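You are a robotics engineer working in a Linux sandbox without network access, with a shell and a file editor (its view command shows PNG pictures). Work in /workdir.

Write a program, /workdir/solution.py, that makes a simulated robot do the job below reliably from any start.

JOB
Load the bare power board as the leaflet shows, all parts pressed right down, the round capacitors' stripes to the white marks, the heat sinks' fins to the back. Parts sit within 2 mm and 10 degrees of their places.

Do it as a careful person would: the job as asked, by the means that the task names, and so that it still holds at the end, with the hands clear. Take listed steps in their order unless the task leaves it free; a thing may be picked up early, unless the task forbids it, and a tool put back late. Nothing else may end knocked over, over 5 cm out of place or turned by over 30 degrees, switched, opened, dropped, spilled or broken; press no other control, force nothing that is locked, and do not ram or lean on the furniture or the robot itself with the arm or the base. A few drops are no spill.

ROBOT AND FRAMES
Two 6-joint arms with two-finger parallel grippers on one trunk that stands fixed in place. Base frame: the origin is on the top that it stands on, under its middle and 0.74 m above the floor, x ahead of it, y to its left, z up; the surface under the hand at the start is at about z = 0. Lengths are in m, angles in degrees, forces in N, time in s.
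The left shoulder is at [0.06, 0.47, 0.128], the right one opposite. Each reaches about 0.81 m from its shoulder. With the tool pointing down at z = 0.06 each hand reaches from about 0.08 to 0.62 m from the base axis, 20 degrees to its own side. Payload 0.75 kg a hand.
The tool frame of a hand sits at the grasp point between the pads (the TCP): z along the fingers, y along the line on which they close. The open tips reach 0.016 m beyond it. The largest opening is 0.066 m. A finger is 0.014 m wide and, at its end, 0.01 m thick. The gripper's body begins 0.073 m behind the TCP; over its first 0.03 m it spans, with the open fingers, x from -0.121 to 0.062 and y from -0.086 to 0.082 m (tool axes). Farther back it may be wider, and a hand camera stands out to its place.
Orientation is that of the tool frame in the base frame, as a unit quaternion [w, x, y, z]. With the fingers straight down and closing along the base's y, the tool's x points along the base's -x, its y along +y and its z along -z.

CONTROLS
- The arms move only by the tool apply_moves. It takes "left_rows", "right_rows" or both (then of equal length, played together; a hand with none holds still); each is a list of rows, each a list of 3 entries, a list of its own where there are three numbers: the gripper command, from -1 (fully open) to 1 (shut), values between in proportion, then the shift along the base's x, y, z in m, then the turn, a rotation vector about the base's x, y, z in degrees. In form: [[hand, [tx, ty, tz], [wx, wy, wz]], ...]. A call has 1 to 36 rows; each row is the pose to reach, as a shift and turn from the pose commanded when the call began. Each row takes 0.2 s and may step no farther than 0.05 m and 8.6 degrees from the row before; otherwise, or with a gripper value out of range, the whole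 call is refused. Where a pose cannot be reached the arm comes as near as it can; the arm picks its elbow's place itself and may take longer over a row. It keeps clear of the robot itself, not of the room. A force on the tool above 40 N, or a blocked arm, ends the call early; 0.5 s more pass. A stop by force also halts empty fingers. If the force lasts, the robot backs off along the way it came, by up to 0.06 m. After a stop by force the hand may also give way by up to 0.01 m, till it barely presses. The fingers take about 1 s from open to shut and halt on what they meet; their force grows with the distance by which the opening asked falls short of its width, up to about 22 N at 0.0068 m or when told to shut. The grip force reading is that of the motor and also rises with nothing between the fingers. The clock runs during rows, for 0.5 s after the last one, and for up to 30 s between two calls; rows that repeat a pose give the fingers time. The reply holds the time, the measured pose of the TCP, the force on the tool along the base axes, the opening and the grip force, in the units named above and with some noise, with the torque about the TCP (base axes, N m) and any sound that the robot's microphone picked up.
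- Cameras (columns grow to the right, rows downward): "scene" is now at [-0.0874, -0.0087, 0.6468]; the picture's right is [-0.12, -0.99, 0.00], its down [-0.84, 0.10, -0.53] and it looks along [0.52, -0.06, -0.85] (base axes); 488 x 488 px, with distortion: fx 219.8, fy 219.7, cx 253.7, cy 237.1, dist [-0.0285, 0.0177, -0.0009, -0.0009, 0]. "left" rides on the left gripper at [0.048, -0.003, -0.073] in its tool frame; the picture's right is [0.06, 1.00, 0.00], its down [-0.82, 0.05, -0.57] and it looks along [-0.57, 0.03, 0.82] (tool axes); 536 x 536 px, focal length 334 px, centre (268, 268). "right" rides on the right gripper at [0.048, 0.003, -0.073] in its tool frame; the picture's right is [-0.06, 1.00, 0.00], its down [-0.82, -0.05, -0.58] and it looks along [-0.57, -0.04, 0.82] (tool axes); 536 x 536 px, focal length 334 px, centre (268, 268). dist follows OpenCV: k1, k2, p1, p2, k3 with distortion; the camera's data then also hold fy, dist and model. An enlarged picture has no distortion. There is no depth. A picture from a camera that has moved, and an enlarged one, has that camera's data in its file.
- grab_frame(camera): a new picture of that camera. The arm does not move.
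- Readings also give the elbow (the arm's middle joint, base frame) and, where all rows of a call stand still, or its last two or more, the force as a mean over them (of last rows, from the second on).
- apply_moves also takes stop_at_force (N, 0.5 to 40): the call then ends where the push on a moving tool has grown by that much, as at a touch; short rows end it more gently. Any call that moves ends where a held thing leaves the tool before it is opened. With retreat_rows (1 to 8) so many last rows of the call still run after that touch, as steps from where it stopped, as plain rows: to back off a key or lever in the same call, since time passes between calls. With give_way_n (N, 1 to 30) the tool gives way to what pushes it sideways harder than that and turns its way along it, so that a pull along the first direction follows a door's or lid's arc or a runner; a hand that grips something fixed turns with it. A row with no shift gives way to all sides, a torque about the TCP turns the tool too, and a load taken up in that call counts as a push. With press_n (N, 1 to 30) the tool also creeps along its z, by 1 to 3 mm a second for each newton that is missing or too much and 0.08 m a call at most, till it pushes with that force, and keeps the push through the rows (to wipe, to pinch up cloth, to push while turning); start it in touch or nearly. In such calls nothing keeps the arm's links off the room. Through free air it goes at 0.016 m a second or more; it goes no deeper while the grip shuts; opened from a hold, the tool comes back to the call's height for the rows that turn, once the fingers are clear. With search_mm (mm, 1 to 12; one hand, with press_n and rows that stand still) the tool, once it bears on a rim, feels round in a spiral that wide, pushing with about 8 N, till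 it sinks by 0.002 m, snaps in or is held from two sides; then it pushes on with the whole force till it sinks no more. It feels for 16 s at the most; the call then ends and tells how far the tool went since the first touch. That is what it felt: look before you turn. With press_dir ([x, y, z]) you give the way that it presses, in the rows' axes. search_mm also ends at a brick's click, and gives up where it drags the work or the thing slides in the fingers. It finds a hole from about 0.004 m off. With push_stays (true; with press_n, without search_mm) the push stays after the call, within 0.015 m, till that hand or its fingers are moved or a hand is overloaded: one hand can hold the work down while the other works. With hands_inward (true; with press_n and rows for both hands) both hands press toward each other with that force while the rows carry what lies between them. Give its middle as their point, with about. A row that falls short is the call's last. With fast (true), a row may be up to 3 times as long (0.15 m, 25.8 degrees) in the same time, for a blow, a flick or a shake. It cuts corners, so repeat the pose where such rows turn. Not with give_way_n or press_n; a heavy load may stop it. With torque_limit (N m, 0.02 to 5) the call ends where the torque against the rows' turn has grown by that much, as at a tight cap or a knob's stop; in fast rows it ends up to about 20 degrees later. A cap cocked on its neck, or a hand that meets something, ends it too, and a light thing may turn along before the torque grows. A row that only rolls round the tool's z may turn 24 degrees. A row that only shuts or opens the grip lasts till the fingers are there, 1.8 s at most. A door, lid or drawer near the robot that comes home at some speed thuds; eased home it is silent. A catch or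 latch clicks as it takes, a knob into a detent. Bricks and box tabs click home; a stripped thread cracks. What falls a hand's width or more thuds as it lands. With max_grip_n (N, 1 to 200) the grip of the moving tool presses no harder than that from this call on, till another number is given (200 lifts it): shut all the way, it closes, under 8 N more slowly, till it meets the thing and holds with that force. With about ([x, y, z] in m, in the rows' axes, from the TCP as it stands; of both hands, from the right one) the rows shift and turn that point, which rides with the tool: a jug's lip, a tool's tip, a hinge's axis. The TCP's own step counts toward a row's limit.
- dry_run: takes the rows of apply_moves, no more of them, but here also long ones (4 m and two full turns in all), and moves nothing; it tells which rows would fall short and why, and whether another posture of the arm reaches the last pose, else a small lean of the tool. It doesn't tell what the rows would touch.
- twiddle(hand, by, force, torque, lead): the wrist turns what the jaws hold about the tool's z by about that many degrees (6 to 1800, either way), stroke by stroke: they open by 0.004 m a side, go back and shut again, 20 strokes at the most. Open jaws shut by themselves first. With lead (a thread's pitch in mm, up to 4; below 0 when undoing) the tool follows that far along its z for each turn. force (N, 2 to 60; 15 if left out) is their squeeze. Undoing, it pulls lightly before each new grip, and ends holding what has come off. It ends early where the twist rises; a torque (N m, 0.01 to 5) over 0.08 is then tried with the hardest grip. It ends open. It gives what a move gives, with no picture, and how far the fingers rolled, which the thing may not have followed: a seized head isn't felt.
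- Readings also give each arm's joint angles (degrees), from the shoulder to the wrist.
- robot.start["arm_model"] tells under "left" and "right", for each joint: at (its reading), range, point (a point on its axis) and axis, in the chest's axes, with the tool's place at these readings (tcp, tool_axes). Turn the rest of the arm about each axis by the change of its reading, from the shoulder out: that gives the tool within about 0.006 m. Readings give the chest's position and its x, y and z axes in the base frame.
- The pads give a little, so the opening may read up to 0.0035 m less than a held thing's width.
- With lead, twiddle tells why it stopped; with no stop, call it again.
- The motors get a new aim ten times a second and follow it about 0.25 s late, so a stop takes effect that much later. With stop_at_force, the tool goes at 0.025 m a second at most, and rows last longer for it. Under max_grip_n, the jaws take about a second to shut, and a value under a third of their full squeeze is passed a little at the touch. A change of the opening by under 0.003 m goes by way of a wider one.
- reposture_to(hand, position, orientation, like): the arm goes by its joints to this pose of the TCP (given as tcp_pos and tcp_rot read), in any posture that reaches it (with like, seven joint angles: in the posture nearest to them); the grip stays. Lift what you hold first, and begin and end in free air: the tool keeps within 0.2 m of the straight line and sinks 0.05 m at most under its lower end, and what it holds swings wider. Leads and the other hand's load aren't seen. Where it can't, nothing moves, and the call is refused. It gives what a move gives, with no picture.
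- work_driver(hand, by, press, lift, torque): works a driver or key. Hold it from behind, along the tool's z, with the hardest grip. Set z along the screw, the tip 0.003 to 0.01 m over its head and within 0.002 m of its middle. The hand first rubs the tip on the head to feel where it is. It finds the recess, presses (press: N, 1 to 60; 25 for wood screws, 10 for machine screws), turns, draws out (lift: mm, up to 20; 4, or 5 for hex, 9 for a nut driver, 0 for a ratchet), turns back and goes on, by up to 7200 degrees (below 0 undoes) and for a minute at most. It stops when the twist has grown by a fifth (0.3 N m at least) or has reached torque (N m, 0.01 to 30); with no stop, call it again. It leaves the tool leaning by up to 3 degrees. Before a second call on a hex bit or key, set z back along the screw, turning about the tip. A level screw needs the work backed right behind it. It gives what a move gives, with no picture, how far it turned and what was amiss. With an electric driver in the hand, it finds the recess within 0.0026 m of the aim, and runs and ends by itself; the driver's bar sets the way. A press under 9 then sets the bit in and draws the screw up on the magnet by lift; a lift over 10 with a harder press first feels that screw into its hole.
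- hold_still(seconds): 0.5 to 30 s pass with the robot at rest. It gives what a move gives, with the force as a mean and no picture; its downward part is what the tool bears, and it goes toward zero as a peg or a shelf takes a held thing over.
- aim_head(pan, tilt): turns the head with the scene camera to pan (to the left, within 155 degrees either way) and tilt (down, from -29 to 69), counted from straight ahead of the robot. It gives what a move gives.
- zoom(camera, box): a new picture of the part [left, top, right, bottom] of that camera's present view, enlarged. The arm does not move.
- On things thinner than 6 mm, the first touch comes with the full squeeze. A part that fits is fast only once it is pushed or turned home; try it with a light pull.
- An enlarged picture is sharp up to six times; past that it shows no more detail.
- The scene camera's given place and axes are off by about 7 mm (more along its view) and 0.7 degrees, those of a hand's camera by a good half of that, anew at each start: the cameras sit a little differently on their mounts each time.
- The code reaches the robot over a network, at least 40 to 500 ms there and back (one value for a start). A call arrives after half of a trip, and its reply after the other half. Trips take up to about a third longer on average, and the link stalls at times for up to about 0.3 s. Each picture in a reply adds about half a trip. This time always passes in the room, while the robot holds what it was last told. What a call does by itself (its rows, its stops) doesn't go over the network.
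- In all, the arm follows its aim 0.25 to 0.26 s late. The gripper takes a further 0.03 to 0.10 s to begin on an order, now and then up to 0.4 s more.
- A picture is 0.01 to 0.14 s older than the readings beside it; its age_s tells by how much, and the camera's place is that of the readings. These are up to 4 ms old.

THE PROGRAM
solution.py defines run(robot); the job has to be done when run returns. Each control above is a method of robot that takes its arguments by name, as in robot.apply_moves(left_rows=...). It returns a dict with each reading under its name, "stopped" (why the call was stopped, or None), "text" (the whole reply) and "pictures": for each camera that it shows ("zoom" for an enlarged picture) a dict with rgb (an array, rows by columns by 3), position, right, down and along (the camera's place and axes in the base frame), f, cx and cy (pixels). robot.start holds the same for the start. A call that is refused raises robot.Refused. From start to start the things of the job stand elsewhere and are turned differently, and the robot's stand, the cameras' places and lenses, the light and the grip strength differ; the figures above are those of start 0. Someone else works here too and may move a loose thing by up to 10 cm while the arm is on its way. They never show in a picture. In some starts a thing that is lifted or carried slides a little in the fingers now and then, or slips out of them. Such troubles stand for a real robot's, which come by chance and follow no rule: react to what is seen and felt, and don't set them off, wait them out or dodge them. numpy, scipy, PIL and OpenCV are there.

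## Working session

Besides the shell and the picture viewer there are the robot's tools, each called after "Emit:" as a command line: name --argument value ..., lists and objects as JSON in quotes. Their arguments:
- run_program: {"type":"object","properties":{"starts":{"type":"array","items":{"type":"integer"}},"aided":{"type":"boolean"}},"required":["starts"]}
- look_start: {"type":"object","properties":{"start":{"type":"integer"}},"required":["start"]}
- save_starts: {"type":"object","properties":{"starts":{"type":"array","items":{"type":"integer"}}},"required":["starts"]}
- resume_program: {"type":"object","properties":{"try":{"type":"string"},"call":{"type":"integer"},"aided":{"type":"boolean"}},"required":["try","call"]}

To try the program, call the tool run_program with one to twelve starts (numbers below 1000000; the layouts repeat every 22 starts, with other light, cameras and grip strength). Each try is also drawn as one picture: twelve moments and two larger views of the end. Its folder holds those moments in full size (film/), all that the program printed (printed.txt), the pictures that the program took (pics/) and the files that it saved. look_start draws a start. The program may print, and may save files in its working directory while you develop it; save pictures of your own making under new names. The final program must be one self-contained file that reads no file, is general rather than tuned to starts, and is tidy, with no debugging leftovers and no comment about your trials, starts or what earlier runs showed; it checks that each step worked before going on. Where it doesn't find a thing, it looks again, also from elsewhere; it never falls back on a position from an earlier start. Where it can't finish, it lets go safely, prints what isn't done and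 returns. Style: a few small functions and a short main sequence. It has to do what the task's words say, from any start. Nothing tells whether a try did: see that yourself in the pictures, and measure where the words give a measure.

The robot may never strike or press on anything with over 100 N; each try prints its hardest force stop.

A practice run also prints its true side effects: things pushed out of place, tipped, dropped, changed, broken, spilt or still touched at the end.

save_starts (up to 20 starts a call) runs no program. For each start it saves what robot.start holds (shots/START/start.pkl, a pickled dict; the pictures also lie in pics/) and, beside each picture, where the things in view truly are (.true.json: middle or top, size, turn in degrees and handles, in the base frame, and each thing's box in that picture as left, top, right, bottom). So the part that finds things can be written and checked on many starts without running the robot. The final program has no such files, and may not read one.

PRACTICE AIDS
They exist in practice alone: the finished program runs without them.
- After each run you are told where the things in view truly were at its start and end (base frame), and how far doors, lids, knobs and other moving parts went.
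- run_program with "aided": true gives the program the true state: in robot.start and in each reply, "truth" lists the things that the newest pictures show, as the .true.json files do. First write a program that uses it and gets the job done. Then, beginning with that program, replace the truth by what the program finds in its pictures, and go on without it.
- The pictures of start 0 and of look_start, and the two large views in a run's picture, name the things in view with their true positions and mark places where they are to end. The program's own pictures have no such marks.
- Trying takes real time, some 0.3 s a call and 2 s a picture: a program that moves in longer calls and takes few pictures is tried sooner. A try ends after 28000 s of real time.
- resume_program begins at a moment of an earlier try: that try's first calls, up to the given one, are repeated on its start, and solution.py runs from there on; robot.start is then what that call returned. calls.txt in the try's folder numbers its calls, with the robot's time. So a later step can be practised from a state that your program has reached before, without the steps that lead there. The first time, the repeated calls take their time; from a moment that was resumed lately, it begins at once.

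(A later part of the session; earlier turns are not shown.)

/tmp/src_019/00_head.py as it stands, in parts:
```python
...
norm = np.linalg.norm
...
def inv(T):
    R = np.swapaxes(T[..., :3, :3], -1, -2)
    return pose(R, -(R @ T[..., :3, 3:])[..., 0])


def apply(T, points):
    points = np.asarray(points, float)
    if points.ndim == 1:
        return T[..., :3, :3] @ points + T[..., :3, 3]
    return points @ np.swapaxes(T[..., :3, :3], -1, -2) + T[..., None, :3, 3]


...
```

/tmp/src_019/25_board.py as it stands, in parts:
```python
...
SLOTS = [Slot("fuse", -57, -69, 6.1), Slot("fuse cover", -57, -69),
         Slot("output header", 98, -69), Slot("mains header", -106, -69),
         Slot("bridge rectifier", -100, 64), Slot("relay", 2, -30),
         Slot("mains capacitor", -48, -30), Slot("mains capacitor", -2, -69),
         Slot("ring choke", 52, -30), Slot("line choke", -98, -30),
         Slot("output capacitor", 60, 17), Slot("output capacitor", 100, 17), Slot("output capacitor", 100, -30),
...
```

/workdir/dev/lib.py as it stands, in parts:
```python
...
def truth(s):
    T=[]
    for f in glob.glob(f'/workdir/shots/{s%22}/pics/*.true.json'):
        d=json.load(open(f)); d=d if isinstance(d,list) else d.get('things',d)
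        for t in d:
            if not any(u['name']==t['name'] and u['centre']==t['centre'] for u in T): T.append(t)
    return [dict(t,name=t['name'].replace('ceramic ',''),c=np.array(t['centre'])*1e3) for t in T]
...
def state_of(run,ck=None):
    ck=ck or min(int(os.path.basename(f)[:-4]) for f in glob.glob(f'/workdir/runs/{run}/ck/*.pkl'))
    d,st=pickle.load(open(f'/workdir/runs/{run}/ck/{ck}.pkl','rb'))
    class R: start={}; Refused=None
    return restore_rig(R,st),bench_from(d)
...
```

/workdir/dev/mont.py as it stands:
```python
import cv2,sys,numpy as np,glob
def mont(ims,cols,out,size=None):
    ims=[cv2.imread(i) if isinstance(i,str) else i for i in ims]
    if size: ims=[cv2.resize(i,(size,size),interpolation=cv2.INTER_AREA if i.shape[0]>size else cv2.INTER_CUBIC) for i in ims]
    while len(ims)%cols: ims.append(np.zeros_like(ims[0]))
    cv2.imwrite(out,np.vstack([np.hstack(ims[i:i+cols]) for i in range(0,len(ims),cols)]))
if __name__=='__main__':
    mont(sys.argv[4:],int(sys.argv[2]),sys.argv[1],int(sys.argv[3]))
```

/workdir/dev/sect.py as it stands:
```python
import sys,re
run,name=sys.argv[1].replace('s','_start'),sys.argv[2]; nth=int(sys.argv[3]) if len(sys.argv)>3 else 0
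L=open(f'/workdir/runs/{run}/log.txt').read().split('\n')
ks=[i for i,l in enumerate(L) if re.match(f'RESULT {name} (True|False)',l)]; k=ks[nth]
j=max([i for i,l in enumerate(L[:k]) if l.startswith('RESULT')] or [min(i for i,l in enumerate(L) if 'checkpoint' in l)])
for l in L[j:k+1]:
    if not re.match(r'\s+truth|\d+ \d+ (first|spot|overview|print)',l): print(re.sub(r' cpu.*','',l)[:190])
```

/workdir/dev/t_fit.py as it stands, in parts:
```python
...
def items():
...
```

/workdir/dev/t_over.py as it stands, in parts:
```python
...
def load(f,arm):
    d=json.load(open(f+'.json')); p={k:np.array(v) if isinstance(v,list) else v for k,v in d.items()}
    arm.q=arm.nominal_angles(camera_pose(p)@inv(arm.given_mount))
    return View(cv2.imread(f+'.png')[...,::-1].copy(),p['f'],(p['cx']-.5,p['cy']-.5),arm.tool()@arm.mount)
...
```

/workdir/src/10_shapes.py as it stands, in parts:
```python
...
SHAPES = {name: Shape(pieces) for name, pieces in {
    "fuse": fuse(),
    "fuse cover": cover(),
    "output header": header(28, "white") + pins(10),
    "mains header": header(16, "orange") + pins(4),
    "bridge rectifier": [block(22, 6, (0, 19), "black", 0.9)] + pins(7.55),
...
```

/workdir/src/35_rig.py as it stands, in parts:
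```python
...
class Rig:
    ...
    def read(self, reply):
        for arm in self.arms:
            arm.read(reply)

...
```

```bash
cd /workdir; python3 - <<'E'
import re,glob
for f in sorted(glob.glob('runs/0[12][0-9]_start*/log.txt')):
    L=open(f).read().split('\n'); cur=None; seq=[]
    for l in L:
        m=re.match(r'\d+ \d+ inspect ([a-z ]+) -?\d',l)
        if m: cur=m[1]
        if cur=='fuse':
            m=re.match(r'\d+ \d+ (above|down|pushed|home|felt|seen) \(([^)]*)\)\(([^)]*)\).*F \(([^)]*)\)',l)
            if m:
                if m[1]=='above' and seq: print(f.split('/')[1],' | '.join(seq)); seq=[]
                seq.append(f'{m[1][0]} {m[2]} F{float(m[4].split()[2]):.0f}')
            elif 'heard' in l and seq: seq.append(re.search(r'heard: (\w+)',l)[1].upper())
            elif 'top press' in l and seq: seq.append('top '+re.findall(r'\(([^)]*)\)',l)[0].split()[2]+' F'+re.findall(r'\(([^)]*)\)',l)[1].split()[2])
    if seq: print(f.split('/')[1],' | '.join(seq))
E
```

```text
019_start13 a 0.3 0.4 5.9 F6 | d 2.2 1.0 5.8 F17 | p 2.4 1.1 5.8 F13 | f -3.5 -2.3 -1.7 F-0 | h -2.2 -2.4 -1.4 F-2 | s -4.7 -2.5 2.9 F-2
019_start13 a 0.3 0.3 7.1 F1 | d 1.7 0.2 5.4 F13 | p 1.7 0.2 5.4 F14 | SNAP | f -1.6 -0.7 -1.3 F0 | h -1.5 -0.3 -1.9 F-2 | s -1.8 -0.4 -0.6 F-2
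019_start19 a -0.2 -0.1 5.4 F3 | d -0.1 -0.3 4.5 F5 | p -0.2 -0.3 3.5 F6 | SNAP | f -0.9 -0.6 -0.5 F-0 | h -1.7 -0.8 -1.7 F0 | s -1.4 0.0 0.9 F0 | POP
019_start19 a 0.3 -0.3 6.1 F-0 | d -1.1 -0.5 5.3 F2 | p -1.3 -0.4 5.2 F1 | f -1.3 -1.2 0.1 F-0 | h -1.6 -0.8 0.2 F0 | s -2.9 -0.7 5.2 F0
019_start19 a -0.2 0.6 6.8 F1 | d -0.6 -0.4 4.0 F5 | p -0.6 -0.4 4.0 F1 | f -3.4 1.0 3.9 F-2 | s -3.9 1.8 4.9 F-2
019_start19 a 0.2 -0.2 5.7 F-1 | d -1.2 -0.5 4.9 F2 | p -1.1 -0.5 4.7 F4 | SNAP | f 1.0 -0.3 -1.0 F5 | h 0.6 -0.3 -1.3 F-2 | s 1.0 0.7 -0.9 F-2
019_start5 a -1.3 -0.6 6.2 F0 | d -0.4 -1.7 4.5 F4 | p -1.0 -1.4 3.8 F5 | f -3.2 -0.3 2.6 F-1 | h 0.2 -3.0 2.3 F2 | s -1.9 -1.5 5.3 F2
019_start5 a 0.3 0.2 6.1 F-1 | d -0.1 -1.5 5.0 F4 | p -0.9 -1.6 4.3 F7 | f -2.7 -0.2 1.4 F0 | h -0.2 -2.1 1.4 F3 | s -1.9 -0.8 4.5 F3
019_start5 a 0.5 0.8 6.4 F-2 | d 1.7 -0.1 5.5 F10 | p 1.7 -0.1 5.5 F3 | f 3.4 3.0 6.9 F-2 | s 1.9 2.3 7.1 F-2
019_start5 a 0.5 0.2 5.9 F2 | d 0.7 0.2 5.4 F8 | p 0.6 0.1 5.1 F8 | f 0.7 4.0 6.1 F-2 | s -0.2 3.6 5.9 F-2
019_start5 a 0.4 -1.3 10.1 F9 | d 0.4 -1.3 10.1 F12 | p 0.5 -1.4 10.1 F16 | f 4.6 6.6 4.5 F-1 | s 3.3 6.1 5.3 F-1
025_start13 a 0.2 -0.4 7.2 F-0 | d 0.5 -0.0 4.2 F5 | p 0.5 -0.2 3.5 F3 | p 0.6 -0.1 2.7 F12 | h 0.6 -0.1 2.7 F8 | h 0.6 -0.1 2.7 F10 | s 0.8 -0.1 3.4 F10 | top 2.1 F15.5 | top 2.1 F12.0 | top 1.4 F16.5 | top 1.4 F18.3
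025_start13 a 0.0 0.2 6.3 F-1 | d 0.0 -0.2 3.8 F5 | p -0.2 0.1 2.9 F5 | h -0.1 0.1 2.4 F8 | SNAP | h -0.1 0.1 0.3 F8 | s 0.3 0.0 0.6 F8 | top -1.0 F10.8 | top -1.5 F12.4 | top -2.0 F16.7 | top -1.6 F23.3
025_start17 a -0.4 0.4 6.9 F3 | d 0.5 -0.2 4.7 F7 | p 0.3 -0.1 3.2 F4 | h 0.6 -0.2 2.5 F10 | h 0.4 -0.2 1.9 F10 | s -1.6 -0.2 5.5 F10
025_start2 a -0.3 -0.1 6.3 F-3 | d 0.4 0.1 4.1 F5 | p 0.5 0.1 3.2 F10 | h 0.6 0.1 3.1 F12 | h 0.6 0.1 3.0 F12 | s 0.9 0.6 3.6 F12
025_start2 a 0.6 0.1 7.1 F-4 | d 1.7 -0.3 5.7 F10 | p 1.7 -0.3 5.7 F6 | p 1.6 -0.3 5.7 F12 | SNAP | f -1.2 -0.5 0.3 F0 | s -0.9 0.5 0.5 F0 | top -0.5 F13.3 | top -0.6 F16.0
025_start4 a -0.1 0.3 8.1 F4 | d 0.8 -0.5 5.3 F6 | p 0.8 -0.5 4.9 F5 | p 0.7 -0.5 4.7 F7 | SNAP | f -0.5 -0.5 1.2 F-4 | h -0.5 -0.5 0.9 F8 | s -0.8 -0.0 1.5 F8 | top -1.2 F13.1 | top -1.9 F13.2 | top -1.9 F18.3 | top -2.6 F19.7
025_start5 a -0.5 -0.0 7.4 F-1 | d 1.1 0.1 4.4 F2 | p 1.0 0.2 4.4 F3 | p 1.0 0.2 4.0 F5 | h 0.9 0.3 3.9 F4 | h 0.9 0.3 2.2 F9 | s -0.6 -0.4 2.2 F9 | top 1.8 F6.4 | SNAP | top -0.2 F7.1
025_start9 a -0.2 -0.5 6.8 F3 | d 0.5 -0.6 3.7 F4 | p 1.0 -0.6 2.9 F9 | h 0.9 -0.7 2.8 F9 | h 0.9 -0.7 2.8 F10 | s 0.9 0.0 2.9 F10 | top 2.1 F8.7 | top 2.0 F10.4 | top 1.3 F19.1 | top 1.0 F19.2
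```

```bash
cd /workdir/dev; python3 show.py 500 3 025s17:156:inspect 025s17:173:inspect 025s17:176:inspect 025s17:205:inspect 025s2:228:examine
```

```text
(no output)
```

View /tmp/m.png

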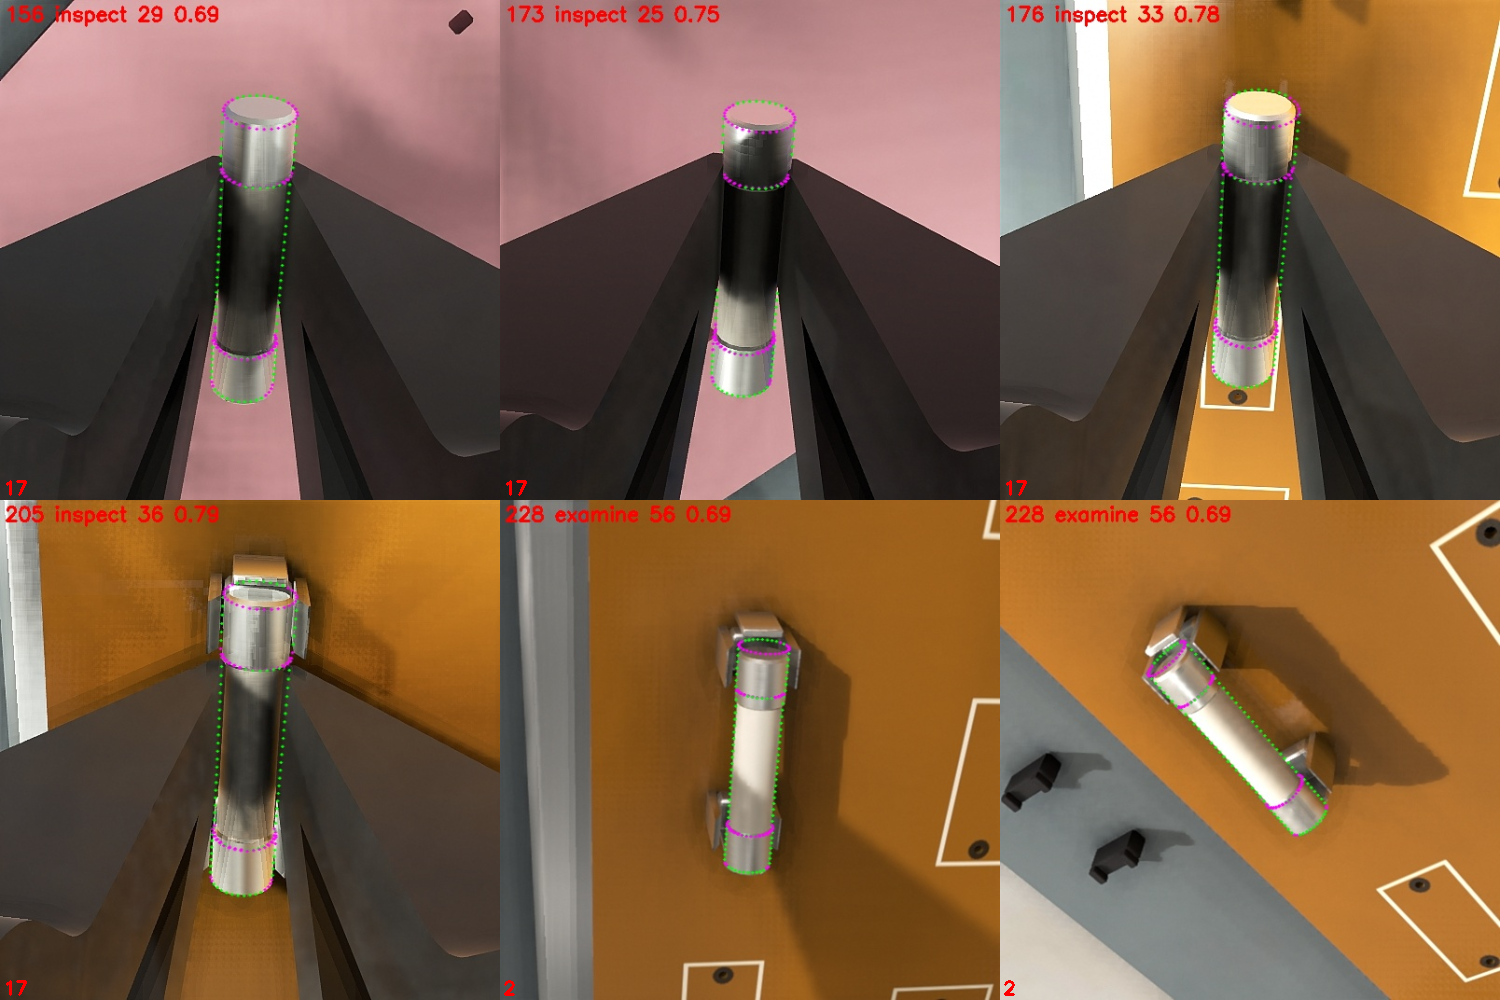

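```bash
cd /workdir/dev; cat > t14.py <<'E'
from lib import *
import re
allres={}
for run in sorted(glob.glob('/workdir/runs/025_start*')):
    run=os.path.basename(run)
    if not glob.glob(f'/workdir/runs/{run}/ck/*'): continue
    rig,b=state_of(run); L=open(f'/workdir/runs/{run}/log.txt').read().split('\n'); rows=[]
    for i,l in enumerate(L):
        m=re.match(r'\d+ \d+ (seated|examine|again) ([a-z ]+) -?\d',l)
        if m and L[i+1].startswith('     truth'):
            c=np.array(re.findall(r'\(([^)]*)\)',L[i+1])[0].split(),float); p=apply(inv(b.board),c)
            for s in SLOTS:
                sh=SHAPES[s.name]; mid=np.array(s[1:])+(sh.corners.min(0)+sh.corners.max(0))/2
                if s.name==m[2] and norm((p-mid)[:2])<12 and abs(p-mid)[2]<8: rows.append((s,p-mid))
    others=np.array([d for s,d in rows if 'fuse' not in s.name and 'heat' not in s.name]); off=np.median(others,0)
    print(run,'offset',off,'spread',others.std(0))
    for s,d in rows:
        allres.setdefault(s,[]).append(d-off)
        if 'fuse' in s.name: print('   ',s.name,d-off)
for s in SLOTS: print(s,np.mean(allres[s],0),np.std(allres[s],0))
t=[t for t in truth(0)+truth(1)+truth(2) if 'fuse' in t['name']]; print([(x['name'],x['size']) for x in t])
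E
python3 t14.py
```

```text
025_start13 offset [ 1.69 -2.06 -0.5 ] spread [0.86 0.49 0.17]
    fuse [0.88 0.2  2.9 ]
    fuse [0.88 0.2  2.9 ]
    fuse [0.88 0.2  2.9 ]
    fuse [0.88 0.2  1.9 ]
    fuse [0.88 0.2  1.9 ]
    fuse [0.88 0.2  1.9 ]
    fuse [-0.12  0.2   0.9 ]
    fuse [-0.12  0.2  -0.1 ]
    fuse [ 0.88  0.2  -0.1 ]
    fuse cover [-0.12  0.2   0.53]
025_start16 offset [ 0.75 -6.78 -0.5 ] spread [0.19 0.42 0.2 ]
025_start17 offset [ 0.92 -1.01 -0.5 ] spread [0.35 0.5  0.28]
    fuse cover [-0.02  0.07  0.53]
025_start2 offset [-2.24 -2.44 -0.55] spread [0.24 0.41 0.23]
025_start4 offset [-0.31  5.38 -0.5 ] spread [0.03 0.27 0.19]
025_start5 offset [-3.89  0.16 -0.5 ] spread [0.4  0.58 0.19]
025_start9 offset [ 3.3   8.01 -0.5 ] spread [0.96 0.96 0.18]
Slot(name='fuse', x=-57, y=-69, z=6.1) [0.66 0.2  1.68] [0.42 0.   1.13]
Slot(name='fuse cover', x=-57, y=-69, z=0.0) [-0.07  0.14  0.53] [0.05 0.06 0.  ]
Slot(name='output header', x=98, y=-69, z=0.0) [-0.31 -0.14 -0.02] [0.69 0.53 0.02]
Slot(name='mains header', x=-106, y=-69, z=0.0) [-0.19  0.06 -0.01] [0.69 0.8  0.02]
Slot(name='bridge rectifier', x=-100, y=64, z=0.0) [-0.3   0.36  0.01] [0.84 0.35 0.02]
Slot(name='relay', x=2, y=-30, z=0.0) [-0.23  0.07  0.01] [0.64 0.37 0.02]
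Slot(name='mains capacitor', x=-48, y=-30, z=0.0) [0.08 0.15 0.01] [0.11 0.16 0.02]
Slot(name='mains capacitor', x=-2, y=-69, z=0.0) [-0.06  0.1   0.01] [0.24 0.17 0.02]
Slot(name='ring choke', x=52, y=-30, z=0.0) [ 0.03 -0.03  0.01] [0.2  0.17 0.02]
Slot(name='line choke', x=-98, y=-30, z=0.0) [-0.    0.02  0.01] [0.18 0.5  0.02]
Slot(name='output capacitor', x=60, y=17, z=0.0) [ 0.3  -0.07 -0.07] [0.34 0.14 0.02]
Slot(name='output capacitor', x=100, y=17, z=0.0) [ 0.07 -0.49 -0.07] [0.31 0.42 0.02]
Slot(name='output capacitor', x=100, y=-30, z=0.0) [ 0.17 -0.56 -0.07] [0.78 0.47 0.02]
Slot(name='standby transformer', x=45, y=-69, z=0.0) [ 0.32 -0.52  0.51] [0.66 0.67 0.02]
Slot(name='main transformer', x=6, y=17, z=0.0) [ 0.66 -0.12  0.51] [0.69 0.74 0.02]
Slot(name='heat sink', x=-37, y=64, z=0.0) [ 0.62 -0.17  0.63] [0.79 0.97 0.33]
Slot(name='heat sink', x=38, y=64, z=0.0) [ 0.66 -0.64  0.62] [0.75 1.03 0.31]
Slot(name='reservoir capacitor', x=-100, y=17, z=0.0) [ 0.05 -0.14  0.04] [0.15 0.65 0.26]
Slot(name='reservoir capacitor', x=-52, y=17, z=0.0) [ 1.56 -0.87  0.43] [0.56 0.06 0.5 ]
[]
```

```bash
cd /workdir/dev; cat > t15.py <<'E'
import re,glob,numpy as np,collections
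np.set_printoptions(precision=1,suppress=True,linewidth=170)
R=collections.defaultdict(list); S=collections.defaultdict(list); H=collections.Counter(); W=collections.defaultdict(list)
for f in sorted(glob.glob('/workdir/runs/025_start*/log.txt')):
    prev=None; cur=None; k=0; slot=None
    for l in open(f):
        m=re.match(r'\d+ \d+ pinch ([a-z ]+) ([\d.]+) ([\d.]+)',l)
        if m: prev='pinch'; k=0; W[m[1],round(float(m[3]))].append(float(m[2]))
        m=re.match(r'\d+ \d+ inspect ([a-z ]+) (-?\d+) ([\d.]+) at \(([^)]*)\) moved \(([^)]*)\) \(([^)]*)\)',l)
        if m:
            cur=m[1]; at,mv,rot=(np.array(m[i].split(),float) for i in (4,5,6)); s=at-(48,0,-73); s/=np.linalg.norm(s)
            R[cur,min(k,1)].append([mv@s,mv@(s[2],0,-s[0]),rot[1]]); k+=1
        m=re.match(r'\d+ \d+ seen \(([^)]*)\)',l)
        if m: S[cur].append(np.array(m[1].split(),float))
        m=re.search(r'heard: ([a-z ]+)',l)
        if m: H[cur,m[1]]+=1
for n in sorted({n for n,_ in R}):
    print(f'{n:22s}',*[f'| n={len(R[n,k]):2d} med {np.median(R[n,k],0)} mad {np.median(abs(R[n,k]-np.median(R[n,k],0)),0)}' for k in (0,1)],'| seen',np.median(S[n],0), np.median(abs(np.array(S[n])),0))
print(H); print({k:round(float(np.median(v)),1) for k,v in sorted(W.items())})
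E
python3 t15.py; sed -n 60,75p ../src/20_vision.py; cat t_dims.py | head -60; grep -h -A12 '"ceramic fuse"' ../shots/*/pics/*.true.json | tr -d ' \n' | head -c 600
```

```text
bridge rectifier       | n=16 med [ 1.  -0.1  0. ] mad [0.4 0.4 2.3] | n=15 med [ 0.4 -0.   0. ] mad [0.3 0.  0.4] | seen [ 0.3 -0.1  0. ] [0.6 0.2 0.9]
fuse                   | n=16 med [-0.2 -0.4  2.8] mad [0.4 0.6 0.7] | n=17 med [-0.5 -0.1  0.4] mad [0.2 0.1 0.5] | seen [-0.1  0.   2.5] [0.9 0.2 2.5]
fuse cover             | n=10 med [-0.1 -0.2 -1.6] mad [0.9 0.2 1.1] | n=17 med [-0.2  0.   0.3] mad [0.2 0.  0.3] | seen [-0.3  0.   0.7] [0.3 0.3 0.7]
heat sink              | n=37 med [ 0.7  0.  -0.1] mad [0.7 0.8 0.4] | n=52 med [0. 0. 0.] mad [0.1 0.1 0.2] | seen [-0.2  0.2 -0.2] [0.3 0.4 0.5]
line choke             | n=18 med [-0.1  0.6  0.2] mad [0.5 0.6 0.7] | n=23 med [0.  0.  0.1] mad [0.1 0.  0.2] | seen [-0.3  0.   0.1] [0.3 0.1 0.2]
main transformer       | n=12 med [-0.3  0.1  0.2] mad [0.7 0.3 0.4] | n=18 med [-0.   0.  -0.2] mad [0.1 0.1 0.4] | seen [0.1 0.  0.9] [0.3 0.2 0.9]
mains capacitor        | n=24 med [0.8 0.  0.2] mad [0.7 0.6 0.4] | n=37 med [-0.1  0.   0.1] mad [0.2 0.1 0.3] | seen [ 0.2 -0.2 -0.1] [0.4 0.2 0.2]
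mains header           | n=18 med [0.5 0.4 0.8] mad [0.5 0.7 1.1] | n=23 med [-0.2  0.   0.1] mad [0.3 0.  0.5] | seen [-0.3 -0.3  0.5] [0.3 0.3 0.5]
output capacitor       | n=33 med [0.9 0.1 0.2] mad [0.5 0.4 0.3] | n=59 med [0.  0.  0.1] mad [0.1 0.  0.2] | seen [-0.2  0.   0.1] [0.3 0.2 0.5]
output header          | n=16 med [ 0.3 -0.3  0. ] mad [0.6 0.6 0.4] | n=19 med [-0.1 -0.  -0.1] mad [0.2 0.  0.2] | seen [-0.2 -0.1  0.3] [0.3 0.1 0.3]
relay                  | n=12 med [ 1.5 -0.2  0.1] mad [0.8 0.6 0.6] | n=25 med [0.  0.  0.1] mad [0.2 0.  0.3] | seen [-0.1 -0.2  0.3] [0.3 0.4 0.9]
reservoir capacitor    | n=33 med [0.8 0.1 0.2] mad [0.7 0.7 0.3] | n=46 med [-0.1 -0.   0. ] mad [0.2 0.  0.2] | seen [-0.1  0.   0.3] [0.2 0.1 0.5]
ring choke             | n=13 med [ 1.  -0.1 -0.1] mad [0.4 0.8 1. ] | n=20 med [-0.   0.   0.1] mad [0.1 0.1 0.2] | seen [0.4 0.2 0.1] [0.4 0.4 1. ]
standby transformer    | n=10 med [-0.   0.6 -0.1] mad [0.6 0.4 0.6] | n=20 med [-0.1 -0.  -0.1] mad [0.2 0.1 0.4] | seen [ 0.3 -0.5  1.3] [0.4 0.5 1.3]
Counter({('heat sink', 'snap'): 19, ('reservoir capacitor', 'snap'): 11, ('fuse cover', 'snap'): 7, ('heat sink', 'pop'): 5, ('fuse', 'snap'): 4, ('relay', 'thud'): 1, ('fuse cover', 'pop'): 1, ('reservoir capacitor', 'pop'): 1})
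{('bridge rectifier', 6): 5.0, ('bridge rectifier', 22): 20.9, ('fuse', 6): 5.1, ('fuse cover', 15): 14.3, ('fuse cover', 39): 38.5, ('heat sink', 16): 30.5, ('heat sink', 17): 15.4, ('heat sink', 46): 44.9, ('line choke', 17): 16.1, ('line choke', 18): 28.9, ('line choke', 26): 25.0, ('main transformer', 30): 29.7, ('main transformer', 31): 29.8, ('main transformer', 40): 39.1, ('mains capacitor', 11): 10.0, ('mains capacitor', 26): 25.0, ('mains header', 10): 8.9, ('mains header', 16): 15.4, ('output capacitor', 16): 14.6, ('output header', 10): 9.1, ('output header', 28): 27.4, ('relay', 16): 15.0, ('relay', 20): 18.9, ('reservoir capacitor', 25): 23.6, ('ring choke', 12): 11.4, ('ring choke', 22): 20.8, ('ring choke', 24): 22.9, ('standby transformer', 18): 17.0, ('standby transformer', 20): 18.8, ('standby transformer', 24): 22.9}

    def on_level(self, pixels, height):
        rays = self.rays(pixels)
        return self.eye + rays * (height - self.eye[2]) / np.minimum(rays[..., 2:], -1e-3)

    def shows(self, points, margin=3):
        pixels = self.project(points)
        inside = ((pixels > margin) & (pixels < len(self.rgb) - 1 - margin)).all(-1)
        return inside & ~blocked(points, self.eye, self.screens) if self.screens else inside

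    def flattened(self, image, frame, step, half):
        """An image of this view laid on the frame's x-y plane: a square of 2 half + 1 pixels about its origin."""
        lens = np.array([[self.focal, 0, self.centre[0]], [0, self.focal, self.centre[1]], [0, 0, 1]])
        grid = np.array([[step, 0, -step * half], [0, step, -step * half], [0, 0, 0], [0, 0, 1]])
        return cv2.warpPerspective(image, lens @ (inv(self.camera) @ frame @ grid)[:3], (2 * half + 1,) * 2,
                                   flags=cv2.INTER_LINEAR | cv2.WARP_INVERSE_MAP, borderMode=cv2.BORDER_REPLICATE)
from t_fit import *
F=pickle.load(open('/tmp/fits.pkl','rb'))
def tr(L,W,H,px,py,colour):
    def f(bl,bh,core,tape,tl,cl,cw,clo,chi,bev,cb,LL):
        wind=[block(cl,cw,(clo,chi),colour,bev)]
        return [block(bl,W,(0,bh),"black",0.7),block(L-LL,core,(bh,H-0.15),"black",cb),block(L,tape,(tl,H),colour,0.3,mark=True),cut(wind[0],1,core/2),cut(wind[0],1,-core/2)]+pins(px,py)
    return f
def lc(bh,L,core,cx,r,ry,z0,z1,z2,z3,r0,r3,cb):
    coils=[lathe([(r0,z0),(r,z1),(r,z2),(r3,z3)],"copper",sides=16) for _ in (0,1)]
    out=[block(26,18,(0,bh),"black",0.7),block(L,core,(bh,25),"black",cb)]
    for x in(-cx,cx):
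        for sd in(-1,1):
            out.append(cut(coils[0]._replace(corners=coils[0].corners+(x,sd*ry,0)),1,sd*core/2))
    return out+pins(7.5)
def ring(bl,bh,zc,R,h1,r1,h2,r2,h3,hole):
    m=(0,0,zc)
    return [block(bl,14,(0,bh),"black",0.7),lathe([(r2,-h3),(r1,-h2),(R,-h1),(R,h1),(r1,h2),(r2,h3)],"copper",1,m),
      lathe([(hole,-h3-.1),(hole,h3+.1)],"hollow",1,m,sides=16)]+pins(6.25)
P={'standby transformer':(tr(24,20,20,7.5,7,'red'),[21.5,3.5,8.4,4.6,5.5,16.5,19,5,16.5,2,1,0.3]),
'main transformer':(tr(40,34,30,12.5,13,'yellow'),[36,4.5,14,8,6.5,28,31,6,25,2,1,0.3]),
'line choke':(lc,[4,26,8,5.1,4.1,3.5,5,8,20,22.5,1.5,2.2,1]),
'ring choke':(ring,[21,3,15,12,1.5,11,4,9,5.5,5])}
I=items()
for name in P:
    if not any(a in name for a in sys.argv[1:]): continue
    f,x=P[name]; x=np.array(x,float); its=[it for it in I if it[0]==name]
    sh=Shape(f(*x)); Ts=[]
    for _,s,i,v,k in its:
        c=np.array(k['centre'])*1e3; Ts.append(locate(sh,[v],v.eye+v.rays((268,268))*norm(c-v.eye),16).pose)
    def ev(x,Ts):
        sh=Shape(f(*x)); U=[refine(sh,T,[it[3]],(1,.7,.5,.4)) for T,it in zip(Ts,its)]; sc=0
        for T,it in zip(U,its):
            v=it[3]; p,t,w=shown_edges(sh,T,v); l,n,_=probe(v,apply(T,p),t@T[:3,:3].T,0.5,5)
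            sc+=w@best_peak(v.contrast(l,n[:,None]),0.5,support)[1]/w.sum()
        return sc/len(U),U
    best,Ts=ev(x,Ts); print(name,best)
    for step in(1,.6,.4,.25,.15):
        for j in range(len(x)):
            for sg in(1,-1):
                ok=False
                for rep in range(4):
                    y=x.copy(); y[j]+=sg*step
                    if y[j]<=0.05: break
                    try: s_,U=ev(y,Ts)
                    except Exception: break
                    if s_>best+0.001: best,Ts,x,ok=s_,U,y,True
                    else: break
                if ok: break
    print(name,best,x,flush=True)
    sh=Shape(f(*x)); mont([draw(it[3],[(sh,T)],f"{np.degrees(np.arccos(T[2,2])):.0f}/{it[4]['tilt']}") for it,T in zip(its,Ts)],4,f'/tmp/d_{name[:4]}.png',480)
{"time_s":0.0,"things":[{"name":"barepowerboard","centre":[0.3,0.065,0.026],"size":[0.29,0.2,0.038],"yaw":-90.0,"tilt":0,"foot_top_z":[0.007,0.046],"box":[0,0,304,191]},{"name":"maintransformer","centre":[0.442,0.351,0.026],"size":[0.04,0.034,0.035],"yaw":175.0,"tilt":7,"foot_top_z":[0.006,0.045]},{"name":"standbytransformer","centre":[0.373,-0.401,0.012],"size":[0.024,0.02,0.025],"yaw":-48.0,"tilt":0,"foot_top_z":[0.0,0.025]},{"name":"outputcapacitor","centre":[0.3,-0.15,0.025],"size":[0.016,0.016,0.03],"yaw":-90.0,"tilt":0,"foot_top_z":[0.01,0.04]},{"name":"outputcapacitor","centre":[0.258,-
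```

```bash
cd /workdir; grep -h -B5 -A6 "heard: pop" runs/025_start*/log.txt | grep -v truth | cut -c1-170 | sed 's/ cpu.*//' | head -100; python3 - <<'E'
import json,glob
S={}
for f in glob.glob('/workdir/shots/*/pics/*.true.json'):
    for t in json.load(open(f))['things']: S[t['name']]=t['size']
print(S)
E
```

```text
1241 2294 reply None ['heard: snap']
1241 2294 home (-0.0 0.5 -0.2)(-0.0 -0.1 0.0) off 0.5 -0.2 F (-4.4 -7.9 2.4) w 45.2
1242 2294 inspect heat sink 7 0.62 at (-0.9 0.0 12.9) moved (-0.1 0.0 0.1) (0.0 -0.2 0.1)
the heat sink is not seen between the fingers; trying again
1242 2294 checkpoint ==== filled 14 loose 10
1243 2300 reply None ['heard: pop']
1249 2309 first heat sink 45 0.50 at (462.2 -223.7 40.4) moved (13.0 0.5 3.9) (-0.2 74.9 -0.2)
1251 2316 overview (460.3 -234.0 12.9) 632
1252 2316 spot heat sink 106 0.68 at (472.4 -224.6 22.8) moved (-0.0 -0.0 -0.0) (0.0 -0.0 -0.0)
1254 2321 first heat sink 94 0.66 at (472.3 -224.6 22.6) moved (0.1 -0.1 -0.5) (0.3 -1.3 0.3)
1256 2329 examine heat sink 146 0.59 at (472.0 -224.5 23.2) moved (-0.3 0.1 0.6) (-0.5 0.4 -0.0)
--
1287 2394 pushed (0.1 0.2 0.7)(-0.0 -0.1 0.1) off 0.2 0.8 F (0.4 0.3 2.2) w 45.1
1288 2394 inspect heat sink 116 0.82 at (-8.5 -0.3 21.0) moved (-0.0 -0.0 0.1) (-0.0 -0.0 0.0)
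1288 2394 seen (-0.4 -0.2 0.8)(-0.2 -0.3 -0.1) off 0.5 0.9 F (0.4 0.3 2.2) w 45.1
1289 2397 reply None ['heard: snap']
1290 2399 reply None ['heard: pop']
1291 2399 seated heat sink 67 0.63 at (421.9 -23.6 52.3) moved (-0.2 0.9 -0.1) (-0.7 -1.1 0.4)
1293 2401 print 50.90 0.83 (-0.4 -0.2 0.4)(-0.0 -0.0 0.1)
1298 2406 reply None ['heard: snap']
1298 2406 top press left (-0.4 1.0 0.2) (0.9 0.9 6.5)
1299 2407 top press left (-0.5 1.0 0.1) (5.8 -10.3 13.6)
--
1157 2157 reply None ['heard: snap']
1157 2157 home (0.0 0.1 -0.3)(-0.3 -0.3 0.1) off 0.2 -0.2 F (-1.5 4.7 4.0) w 44.9
1158 2157 inspect heat sink 120 0.83 at (-7.4 0.0 13.2) moved (0.1 0.0 -0.1) (0.1 0.0 -0.1)
1158 2157 seen (-0.2 -0.5 -0.1)(-0.4 -0.2 0.1) off 0.6 -0.1 F (-1.5 4.7 4.0) w 44.9
1160 2161 reply None ['heard: pop']
1161 2161 seated heat sink 95 0.71 at (416.4 -23.9 53.0) moved (-0.1 0.3 0.3) (-0.1 0.2 -0.7)
1163 2164 print 55.74 0.76 (-0.0 0.0 -0.1)(-0.0 -0.0 0.1)
1166 2166 reply None ['heard: snap']
1166 2166 top press left (-0.9 0.3 -0.6) (-0.3 1.6 7.8)
1167 2167 top press left (-0.9 0.3 -0.7) (4.4 -7.5 13.8)
--
1477 2433 down (0.4 -0.1 0.9)(-0.0 0.1 -0.1) off 0.4 0.9 F (4.2 -7.3 3.8) w 45.0
1478 2433 inspect heat sink 48 0.69 at (-0.2 -0.4 10.4) moved (0.0 0.0 -0.0) (-0.2 -0.0 -0.2)
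1478 2433 seen (0.4 0.8 0.5)(-0.0 0.5 0.0) off 0.9 0.6 F (4.2 -7.3 3.8) w 45.0
1479 2436 reply None ['heard: snap']
1480 2437 reply None ['heard: pop']
1481 2437 seated heat sink 110 0.80 at (297.2 -18.1 51.7) moved (-0.2 0.2 -0.4) (-0.3 0.6 0.1)
1483 2439 print 223.81 0.88 (-0.1 -0.2 0.0)(-0.0 -0.0 -0.0)
1486 2442 reply None ['heard: snap']
1486 2442 top press left (-0.3 -0.3 0.2) (-1.9 3.9 8.6)
1487 2443 top press left (-0.2 -0.3 0.2) (-1.6 2.0 10.6)
--
341 901 seated fuse cover 75 0.82 at (323.1 77.2 45.9) moved (0.1 0.1 2.3) (-0.7 -0.2 0.9)
343 903 print 248.23 0.92 (0.0 -0.1 0.2)(0.1 0.1 -0.0)
346 907 reply None ['heard: snap']
346 907 top press left (0.5 0.1 0.7) (3.6 -3.6 12.6)
347 908 top press left (0.5 0.2 0.6) (0.3 0.7 10.7)
348 910 reply None ['heard: pop']
RESULT fuse cover True 911 52
349 911 checkpoint ==== filled 2 loose 18
351 915 first output header 68 0.76 at (478.0 -271.8 19.7) moved (-0.8 -0.4 -0.1) (-0.9 0.9 0.6)
353 920 examine output header 120 0.71 at (478.3 -271.8 19.7) moved (0.3 -0.0 -0.0) (27.4 0.6 177.4)
353 920 pick output header 2.39 right (-0.1 -0.0 1.0) (0.0 1.0 0.0) (0.0 0.0 -1.0) (-0.0 -0.0 11.0)
--
1059 2268 reply None ['heard: snap']
1059 2268 home (-0.2 0.1 0.5)(-0.1 -0.0 0.0) off 0.3 0.6 F (3.7 -4.8 3.6) w 45.5
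1060 2268 inspect heat sink 12 0.69 at (2.8 -0.1 19.7) moved (-0.5 -0.2 0.6) (0.3 -1.9 -0.3)
1060 2268 seen (-0.2 0.7 -0.5)(1.7 -0.7 0.4) off 0.8 -0.3 F (3.7 -4.8 3.6) w 45.5
1062 2273 reply None ['heard: pop']
1063 2273 seated heat sink 9 0.64 at (459.1 -14.5 50.8) moved (0.1 0.9 -1.5) (-0.4 -0.7 -0.4)
1065 2276 print 67.14 0.94 (-0.1 -0.1 0.0)(-0.0 0.0 0.0)
1068 2280 reply None ['heard: snap']
1068 2280 top press left (-1.2 0.3 -0.9) (8.0 -10.9 13.6)
1069 2281 top press left (-1.3 0.4 -1.0) (0.7 -1.6 13.3)
--
1166 2502 home (0.6 1.2 -0.2)(0.2 -0.1 -0.1) off 1.3 -0.2 F (10.4 12.5 8.5) w 23.7
1167 2502 inspect reservoir capacitor 38 0.73 at (4.2 0.2 15.4) moved (0.1 -0.1 -0.2) (0.0 -0.1 0.2)
1167 2502 seen (-0.2 0.1 0.3)(0.1 0.1 -0.1) off 0.2 0.3 F (10.4 12.5 8.5) w 23.7
1168 2505 reply None ['heard: snap']
1169 2507 reply None ['heard: pop']
1170 2507 seated reservoir capacitor 57 0.78 at (406.1 72.2 54.1) moved (-0.3 0.0 -0.6) (-0.2 -0.0 -2.4)
1172 2509 print 116.93 0.94 (0.7 0.0 0.1)(0.0 -0.0 0.0)
1176 2514 reply None ['heard: snap']
1177 2516 top press right (-0.4 -2.2 -0.7) (-0.4 -2.8 8.4)
1178 2517 top press right (-0.3 -2.1 -0.8) (-5.2 -8.9 9.7)
{'bare power board': [0.29, 0.2, 0.038], 'main transformer': [0.04, 0.034, 0.035], 'standby transformer': [0.024, 0.02, 0.025], 'output capacitor': [0.016, 0.016, 0.03], 'line choke': [0.026, 0.018, 0.03], 'ring choke': [0.024, 0.014, 0.032], 'mains capacitor': [0.026, 0.011, 0.024], 'relay': [0.02, 0.016, 0.022], 'bridge rectifier': [0.022, 0.006, 0.024], 'mains header': [0.016, 0.01, 0.018], 'output header': [0.028, 0.01, 0.018], 'heat sink': [0.046, 0.016, 0.035], 'reservoir capacitor': [0.025, 0.025, 0.04], 'ceramic fuse': [0.03, 0.006, 0.006], 'fuse cover': [0.039, 0.015, 0.013]}
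```

```bash
cd /workdir; grep -l "348 910 reply" runs/025_start*/log.txt; for s in 2 4 5 9 13 16; do echo "-- $s"; python3 dev/sect.py 025s$s "fuse cover" | grep -E "above|down|pushed|home|seen|seated|top press|heard|felt|off seat" | cut -c1-140; done; sed -n 1,5p runs/025_start4/calls.txt | cut -c1-300
```

```text
runs/025_start9/log.txt
-- 2
297 753 above (0.3 0.3 9.9)(-0.2 -0.1 -0.2) off 0.4 10.0 F (1.1 -1.3 2.4) w 14.1
298 754 down (0.6 -0.5 6.3)(-0.2 -0.1 -0.3) off 0.9 6.3 F (1.0 -1.8 3.3) w 14.1
299 755 home (0.3 -0.5 5.8)(-0.1 -0.1 -0.2) off 0.6 5.8 F (2.2 -1.6 4.3) w 14.1
300 756 reply None ['heard: snap']
300 756 home (-0.7 -1.0 0.5)(-0.2 0.2 -0.3) off 1.3 0.6 F (0.2 0.7 2.9) w 14.1
301 756 seen (-0.2 -0.3 0.7)(-0.1 0.8 0.1) off 0.4 1.0 F (0.2 0.7 2.9) w 14.1
304 760 seated fuse cover 86 0.84 at (285.2 68.5 45.3) moved (-0.1 0.2 1.2) (0.5 -0.2 -0.1)
309 765 top press left (-0.3 -0.6 -0.1) (2.5 -5.5 12.0)
310 766 top press left (-0.3 -0.6 0.0) (-2.3 3.7 11.0)
-- 4
270 806 above (0.3 0.2 10.0)(-0.1 -0.2 -0.1) off 0.4 10.1 F (0.6 -0.3 2.4) w 14.1
271 808 down (0.4 0.2 5.9)(0.0 -0.3 -0.1) off 0.5 6.0 F (0.7 -0.8 3.5) w 14.1
272 809 home (-0.1 -0.9 2.4)(-0.0 0.4 -0.0) off 0.9 2.5 F (-1.6 0.7 1.9) w 14.1
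273 810 reply None ['heard: snap']
273 810 home (0.1 -0.7 -0.2)(-0.2 0.1 -0.2) off 0.8 -0.2 F (-0.5 -2.0 6.1) w 14.1
274 810 seen (-0.3 0.2 0.2)(-0.6 0.8 0.1) off 0.4 0.4 F (-0.5 -2.0 6.1) w 14.1
277 816 seated fuse cover 74 0.81 at (275.7 170.0 44.5) moved (0.2 0.3 0.5) (0.3 0.8 -0.3)
282 823 top press left (-0.5 -0.3 0.1) (0.5 -0.4 13.6)
283 824 top press left (-0.3 -0.3 0.1) (0.4 -0.7 17.2)
-- 5
218 542 above (0.8 0.2 7.4)(-0.0 -0.4 0.1) off 0.8 7.4 F (10.7 -12.5 1.0) w 14.1
219 543 down (-0.4 0.0 5.9)(-0.1 0.0 0.1) off 0.4 5.9 F (12.9 -14.7 0.2) w 14.1
220 544 reply None ['heard: snap']
220 544 home (0.4 -0.1 0.1)(0.0 -0.1 0.0) off 0.4 0.1 F (8.2 -9.2 3.5) w 14.1
221 544 seen (0.9 0.0 0.7)(0.0 -0.4 0.2) off 0.9 0.8 F (8.2 -9.2 3.5) w 14.1
224 547 seated fuse cover 80 0.83 at (434.9 -16.8 44.1) moved (0.1 0.1 0.2) (-1.9 0.2 -0.1)
229 552 top press left (-1.3 2.1 -0.0) (-2.8 2.4 5.9)
230 553 top press left (-1.3 2.1 -0.4) (-5.9 6.6 8.4)
-- 9
332 892 above (-0.1 0.7 10.1)(0.2 -0.0 -0.0) off 0.7 10.1 F (2.5 -4.0 2.2) w 38.6
333 893 down (0.6 0.8 9.8)(0.2 -0.2 -0.2) off 1.0 9.9 F (0.9 -1.5 14.0) w 38.6
334 894 pushed (0.6 0.4 10.0)(0.2 -0.1 0.2) off 0.8 10.0 F (-1.0 1.1 6.6) w 38.6
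335 895 pushed (-0.2 -1.6 7.0)(-0.3 0.3 -0.5) off 1.7 7.1 F (1.4 -3.0 3.6) w 38.6
336 896 home (-0.2 -1.4 5.6)(-0.1 0.2 -0.3) off 1.5 5.6 F (0.1 -2.7 2.6) w 38.6
337 897 home (-0.0 -1.2 3.6)(-0.0 0.1 -0.3) off 1.3 3.7 F (-1.3 2.4 8.6) w 38.6
338 897 seen (-0.2 -0.7 2.8)(-0.2 -0.1 -0.1) off 0.8 2.8 F (-1.3 2.4 8.6) w 38.6
341 901 seated fuse cover 75 0.82 at (323.1 77.2 45.9) moved (0.1 0.1 2.3) (-0.7 -0.2 0.9)
346 907 reply None ['heard: snap']
346 907 top press left (0.5 0.1 0.7) (3.6 -3.6 12.6)
347 908 top press left (0.5 0.2 0.6) (0.3 0.7 10.7)
348 910 reply None ['heard: pop']
-- 13
283 674 above (-0.1 -0.3 11.4)(-0.1 0.0 -0.3) off 0.4 11.5 F (-1.8 3.0 -3.0) w 14.3
284 675 down (-0.1 0.1 5.8)(0.2 -0.0 -0.1) off 0.1 5.9 F (0.1 -0.6 3.6) w 14.3
285 676 home (0.1 0.3 2.7)(0.2 0.1 -0.1) off 0.4 2.8 F (0.1 -0.9 2.7) w 14.3
286 677 reply None ['heard: snap']
286 677 home (-0.5 0.1 -0.3)(-0.3 -0.0 -0.1) off 0.5 -0.2 F (-1.0 -0.7 4.6) w 14.3
287 677 seen (-0.5 0.4 0.1)(-0.6 0.8 0.2) off 0.6 0.3 F (-1.0 -0.7 4.6) w 14.3
290 681 seated fuse cover 67 0.84 at (232.7 121.6 44.5) moved (0.0 0.2 0.3) (0.4 0.1 -0.1)
295 686 top press left (-0.5 0.9 -0.7) (-1.5 3.6 11.2)
296 686 top press left (-0.4 0.8 -0.8) (-0.8 2.2 15.6)
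-- 16
251 633 above (-0.1 -0.2 9.2)(0.0 -0.1 -0.1) off 0.3 9.2 F (4.1 -7.0 -1.0) w 14.3
252 633 down (0.3 0.4 6.6)(0.1 -0.1 -0.0) off 0.5 6.6 F (0.8 -0.4 2.9) w 14.3
253 634 pushed (-0.2 0.4 4.1)(0.1 -0.0 -0.0) off 0.4 4.1 F (0.4 0.7 3.0) w 14.3
254 635 reply None ['heard: snap']
254 635 home (-0.4 0.4 0.5)(-0.1 -0.1 0.1) off 0.6 0.5 F (1.6 -2.2 3.2) w 14.3
255 635 seen (-0.6 0.3 0.8)(-0.2 0.3 0.2) off 0.7 0.9 F (1.6 -2.2 3.2) w 14.3
258 639 seated fuse cover 83 0.85 at (287.4 70.8 44.8) moved (0.1 0.1 0.9) (0.2 0.4 -0.3)
263 644 top press left (0.5 -0.6 0.6) (-2.4 3.2 15.5)
264 644 top press left (0.5 -0.7 0.6) (-0.5 2.6 12.5)
1 1.1 s reposture_to
2 4.8 s apply_moves
3 6.2 s reposture_to
4 8.6 s apply_moves
5 9.2 s grab_frame
```

```bash
cd /workdir; python3 - <<'E'
import re,glob
for f in sorted(glob.glob('runs/025_start*/log.txt')):
    out=[]; s=[]
    for l in open(f):
        m=re.search(r"heard: ([^']*)",l)
        if m: s.append(m[1])
        if l.startswith('RESULT'):
            w=l.split(); name=' '.join(w[1:-3]); out.append(f"{name[:4]}{name.split()[-1][:3]}:{w[-3][0]}{w[-1]}{s if s else ''}"); s=[]
    print(f.split('/')[1],' '.join(out).replace("'",""))
E
grep -h "reply" runs/025_start*/log.txt | grep -v heard | sed 's/^[0-9]* [0-9]* //' | sed 's/[-0-9.]\+/N/g' | sort | uniq -c | sort -rn | cut -c1-420
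```

```text
025_start13 fusefus:T185[snap] fusecov:T47[snap] outphea:T98 mainhea:T87 bridrec:T162 relarel:T63 maincap:T69 maincap:T69 ringcho:T63 linecho:T118 outpcap:T93 outpcap:T55 outpcap:T74 stantra:T55 maintra:T74 heatsin:T81[snap] heatsin:T282[snap] resecap:T175[snap] resecap:T121[snap]
025_start16 fusefus:F190 fusecov:T46[snap] outphea:T51 mainhea:T240 bridrec:F124 relarel:T68 maincap:T59 maincap:T47 ringcho:T94 linecho:T125 outpcap:T56 outpcap:T56 outpcap:T138 stantra:T86 maintra:T360 heatsin:T59[snap] heatsin:T197[snap, pop, snap, pop, snap] resecap:T127[snap] resecap:T84[snap]
025_start17 fusefus:F105 fusecov:T124[snap] outphea:T108 mainhea:T107 bridrec:T71 relarel:T51 maincap:T89 maincap:T67 ringcho:T74 linecho:T92 outpcap:T66 outpcap:T125 outpcap:T82 stantra:T86 maintra:T145 heatsin:T137[snap] heatsin:T212[snap, pop, snap] resecap:T280[snap] resecap:T244[snap]
025_start2 fusefus:T264[snap] fusecov:T44[snap] outphea:T112 mainhea:T98 bridrec:T116 relarel:T71 maincap:T60 maincap:T59 ringcho:T64 linecho:T85 outpcap:T54 outpcap:T60 outpcap:T96 stantra:T62 maintra:T68 heatsin:T130[snap] heatsin:T70[snap] resecap:T100[snap] resecap:F189
025_start3 
025_start4 fusefus:T269[snap] fusecov:T63[snap] outphea:T84 mainhea:T118 bridrec:F220 relarel:T68 maincap:T71 maincap:T946 ringcho:T113 linecho:T127 outpcap:T76 outpcap:T108 outpcap:T100 stantra:T77 maintra:T144 heatsin:T84[snap] heatsin:T143[snap]
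025_start5 fusefus:T50[snap] fusecov:T80[snap] outphea:T93 mainhea:F299 bridrec:F109 relarel:T514[thud] maincap:T65 maincap:T69 ringcho:T151 linecho:T76 outpcap:T77 outpcap:T91 outpcap:T58 stantra:T174 maintra:T55 heatsin:T57[snap, pop, snap] heatsin:T143[snap] resecap:T98[snap]
025_start9 fusefus:T330 fusecov:T52[snap, pop] outphea:T52 mainhea:T87 bridrec:T108 relarel:T61 maincap:T71 maincap:T72 ringcho:T90 linecho:T96 outpcap:T63 outpcap:T198 outpcap:T89 stantra:T67 maintra:T118 heatsin:T108[snap] heatsin:T116[snap, pop, snap] resecap:T114[snap] resecap:T99[snap, pop, snap]
      5 reply None ['the right tool went since the first touch: [N, N, N]']
      5 reply None ["left hand out of reach, approached as far as the arm can: row N (row N: the arm would meet the robot's body; short by N m and N degrees)"]
      3 reply stopped in row N (right hand): it sank and bears again, or is held from two sides; the commanded pose is now the measured one ['the right tool went since the first touch: [N, N, N]', 'stopped in row N (right hand): it sank and bears again, or is held from two sides; the commanded pose is now the measured one']
      3 reply stopped in row N (left hand): the held thing left the tool; the commanded pose is now the measured one ['stopped in row N (left hand): the held thing left the tool; the commanded pose is now the measured one']
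      1 reply stopped in row N (left hand): the force on the tool passed its limit at N N (the readings are from after the stop); the commanded pose is now the measured one ['stopped in row N (left hand): the force on the tool passed its limit at N N (the readings are from after the stop); the commanded pose is now the measured one']
      1 reply stopped in row N (left hand): it sank and bears again, or is held from two sides; the commanded pose is now the measured one ['the left tool went since the first touch: [N, N, N]', 'stopped in row N (left hand): it sank and bears again, or is held from two sides; the commanded pose is now the measured one']
      1 reply None ['the left tool went since the first touch: [N, N, N]']
```

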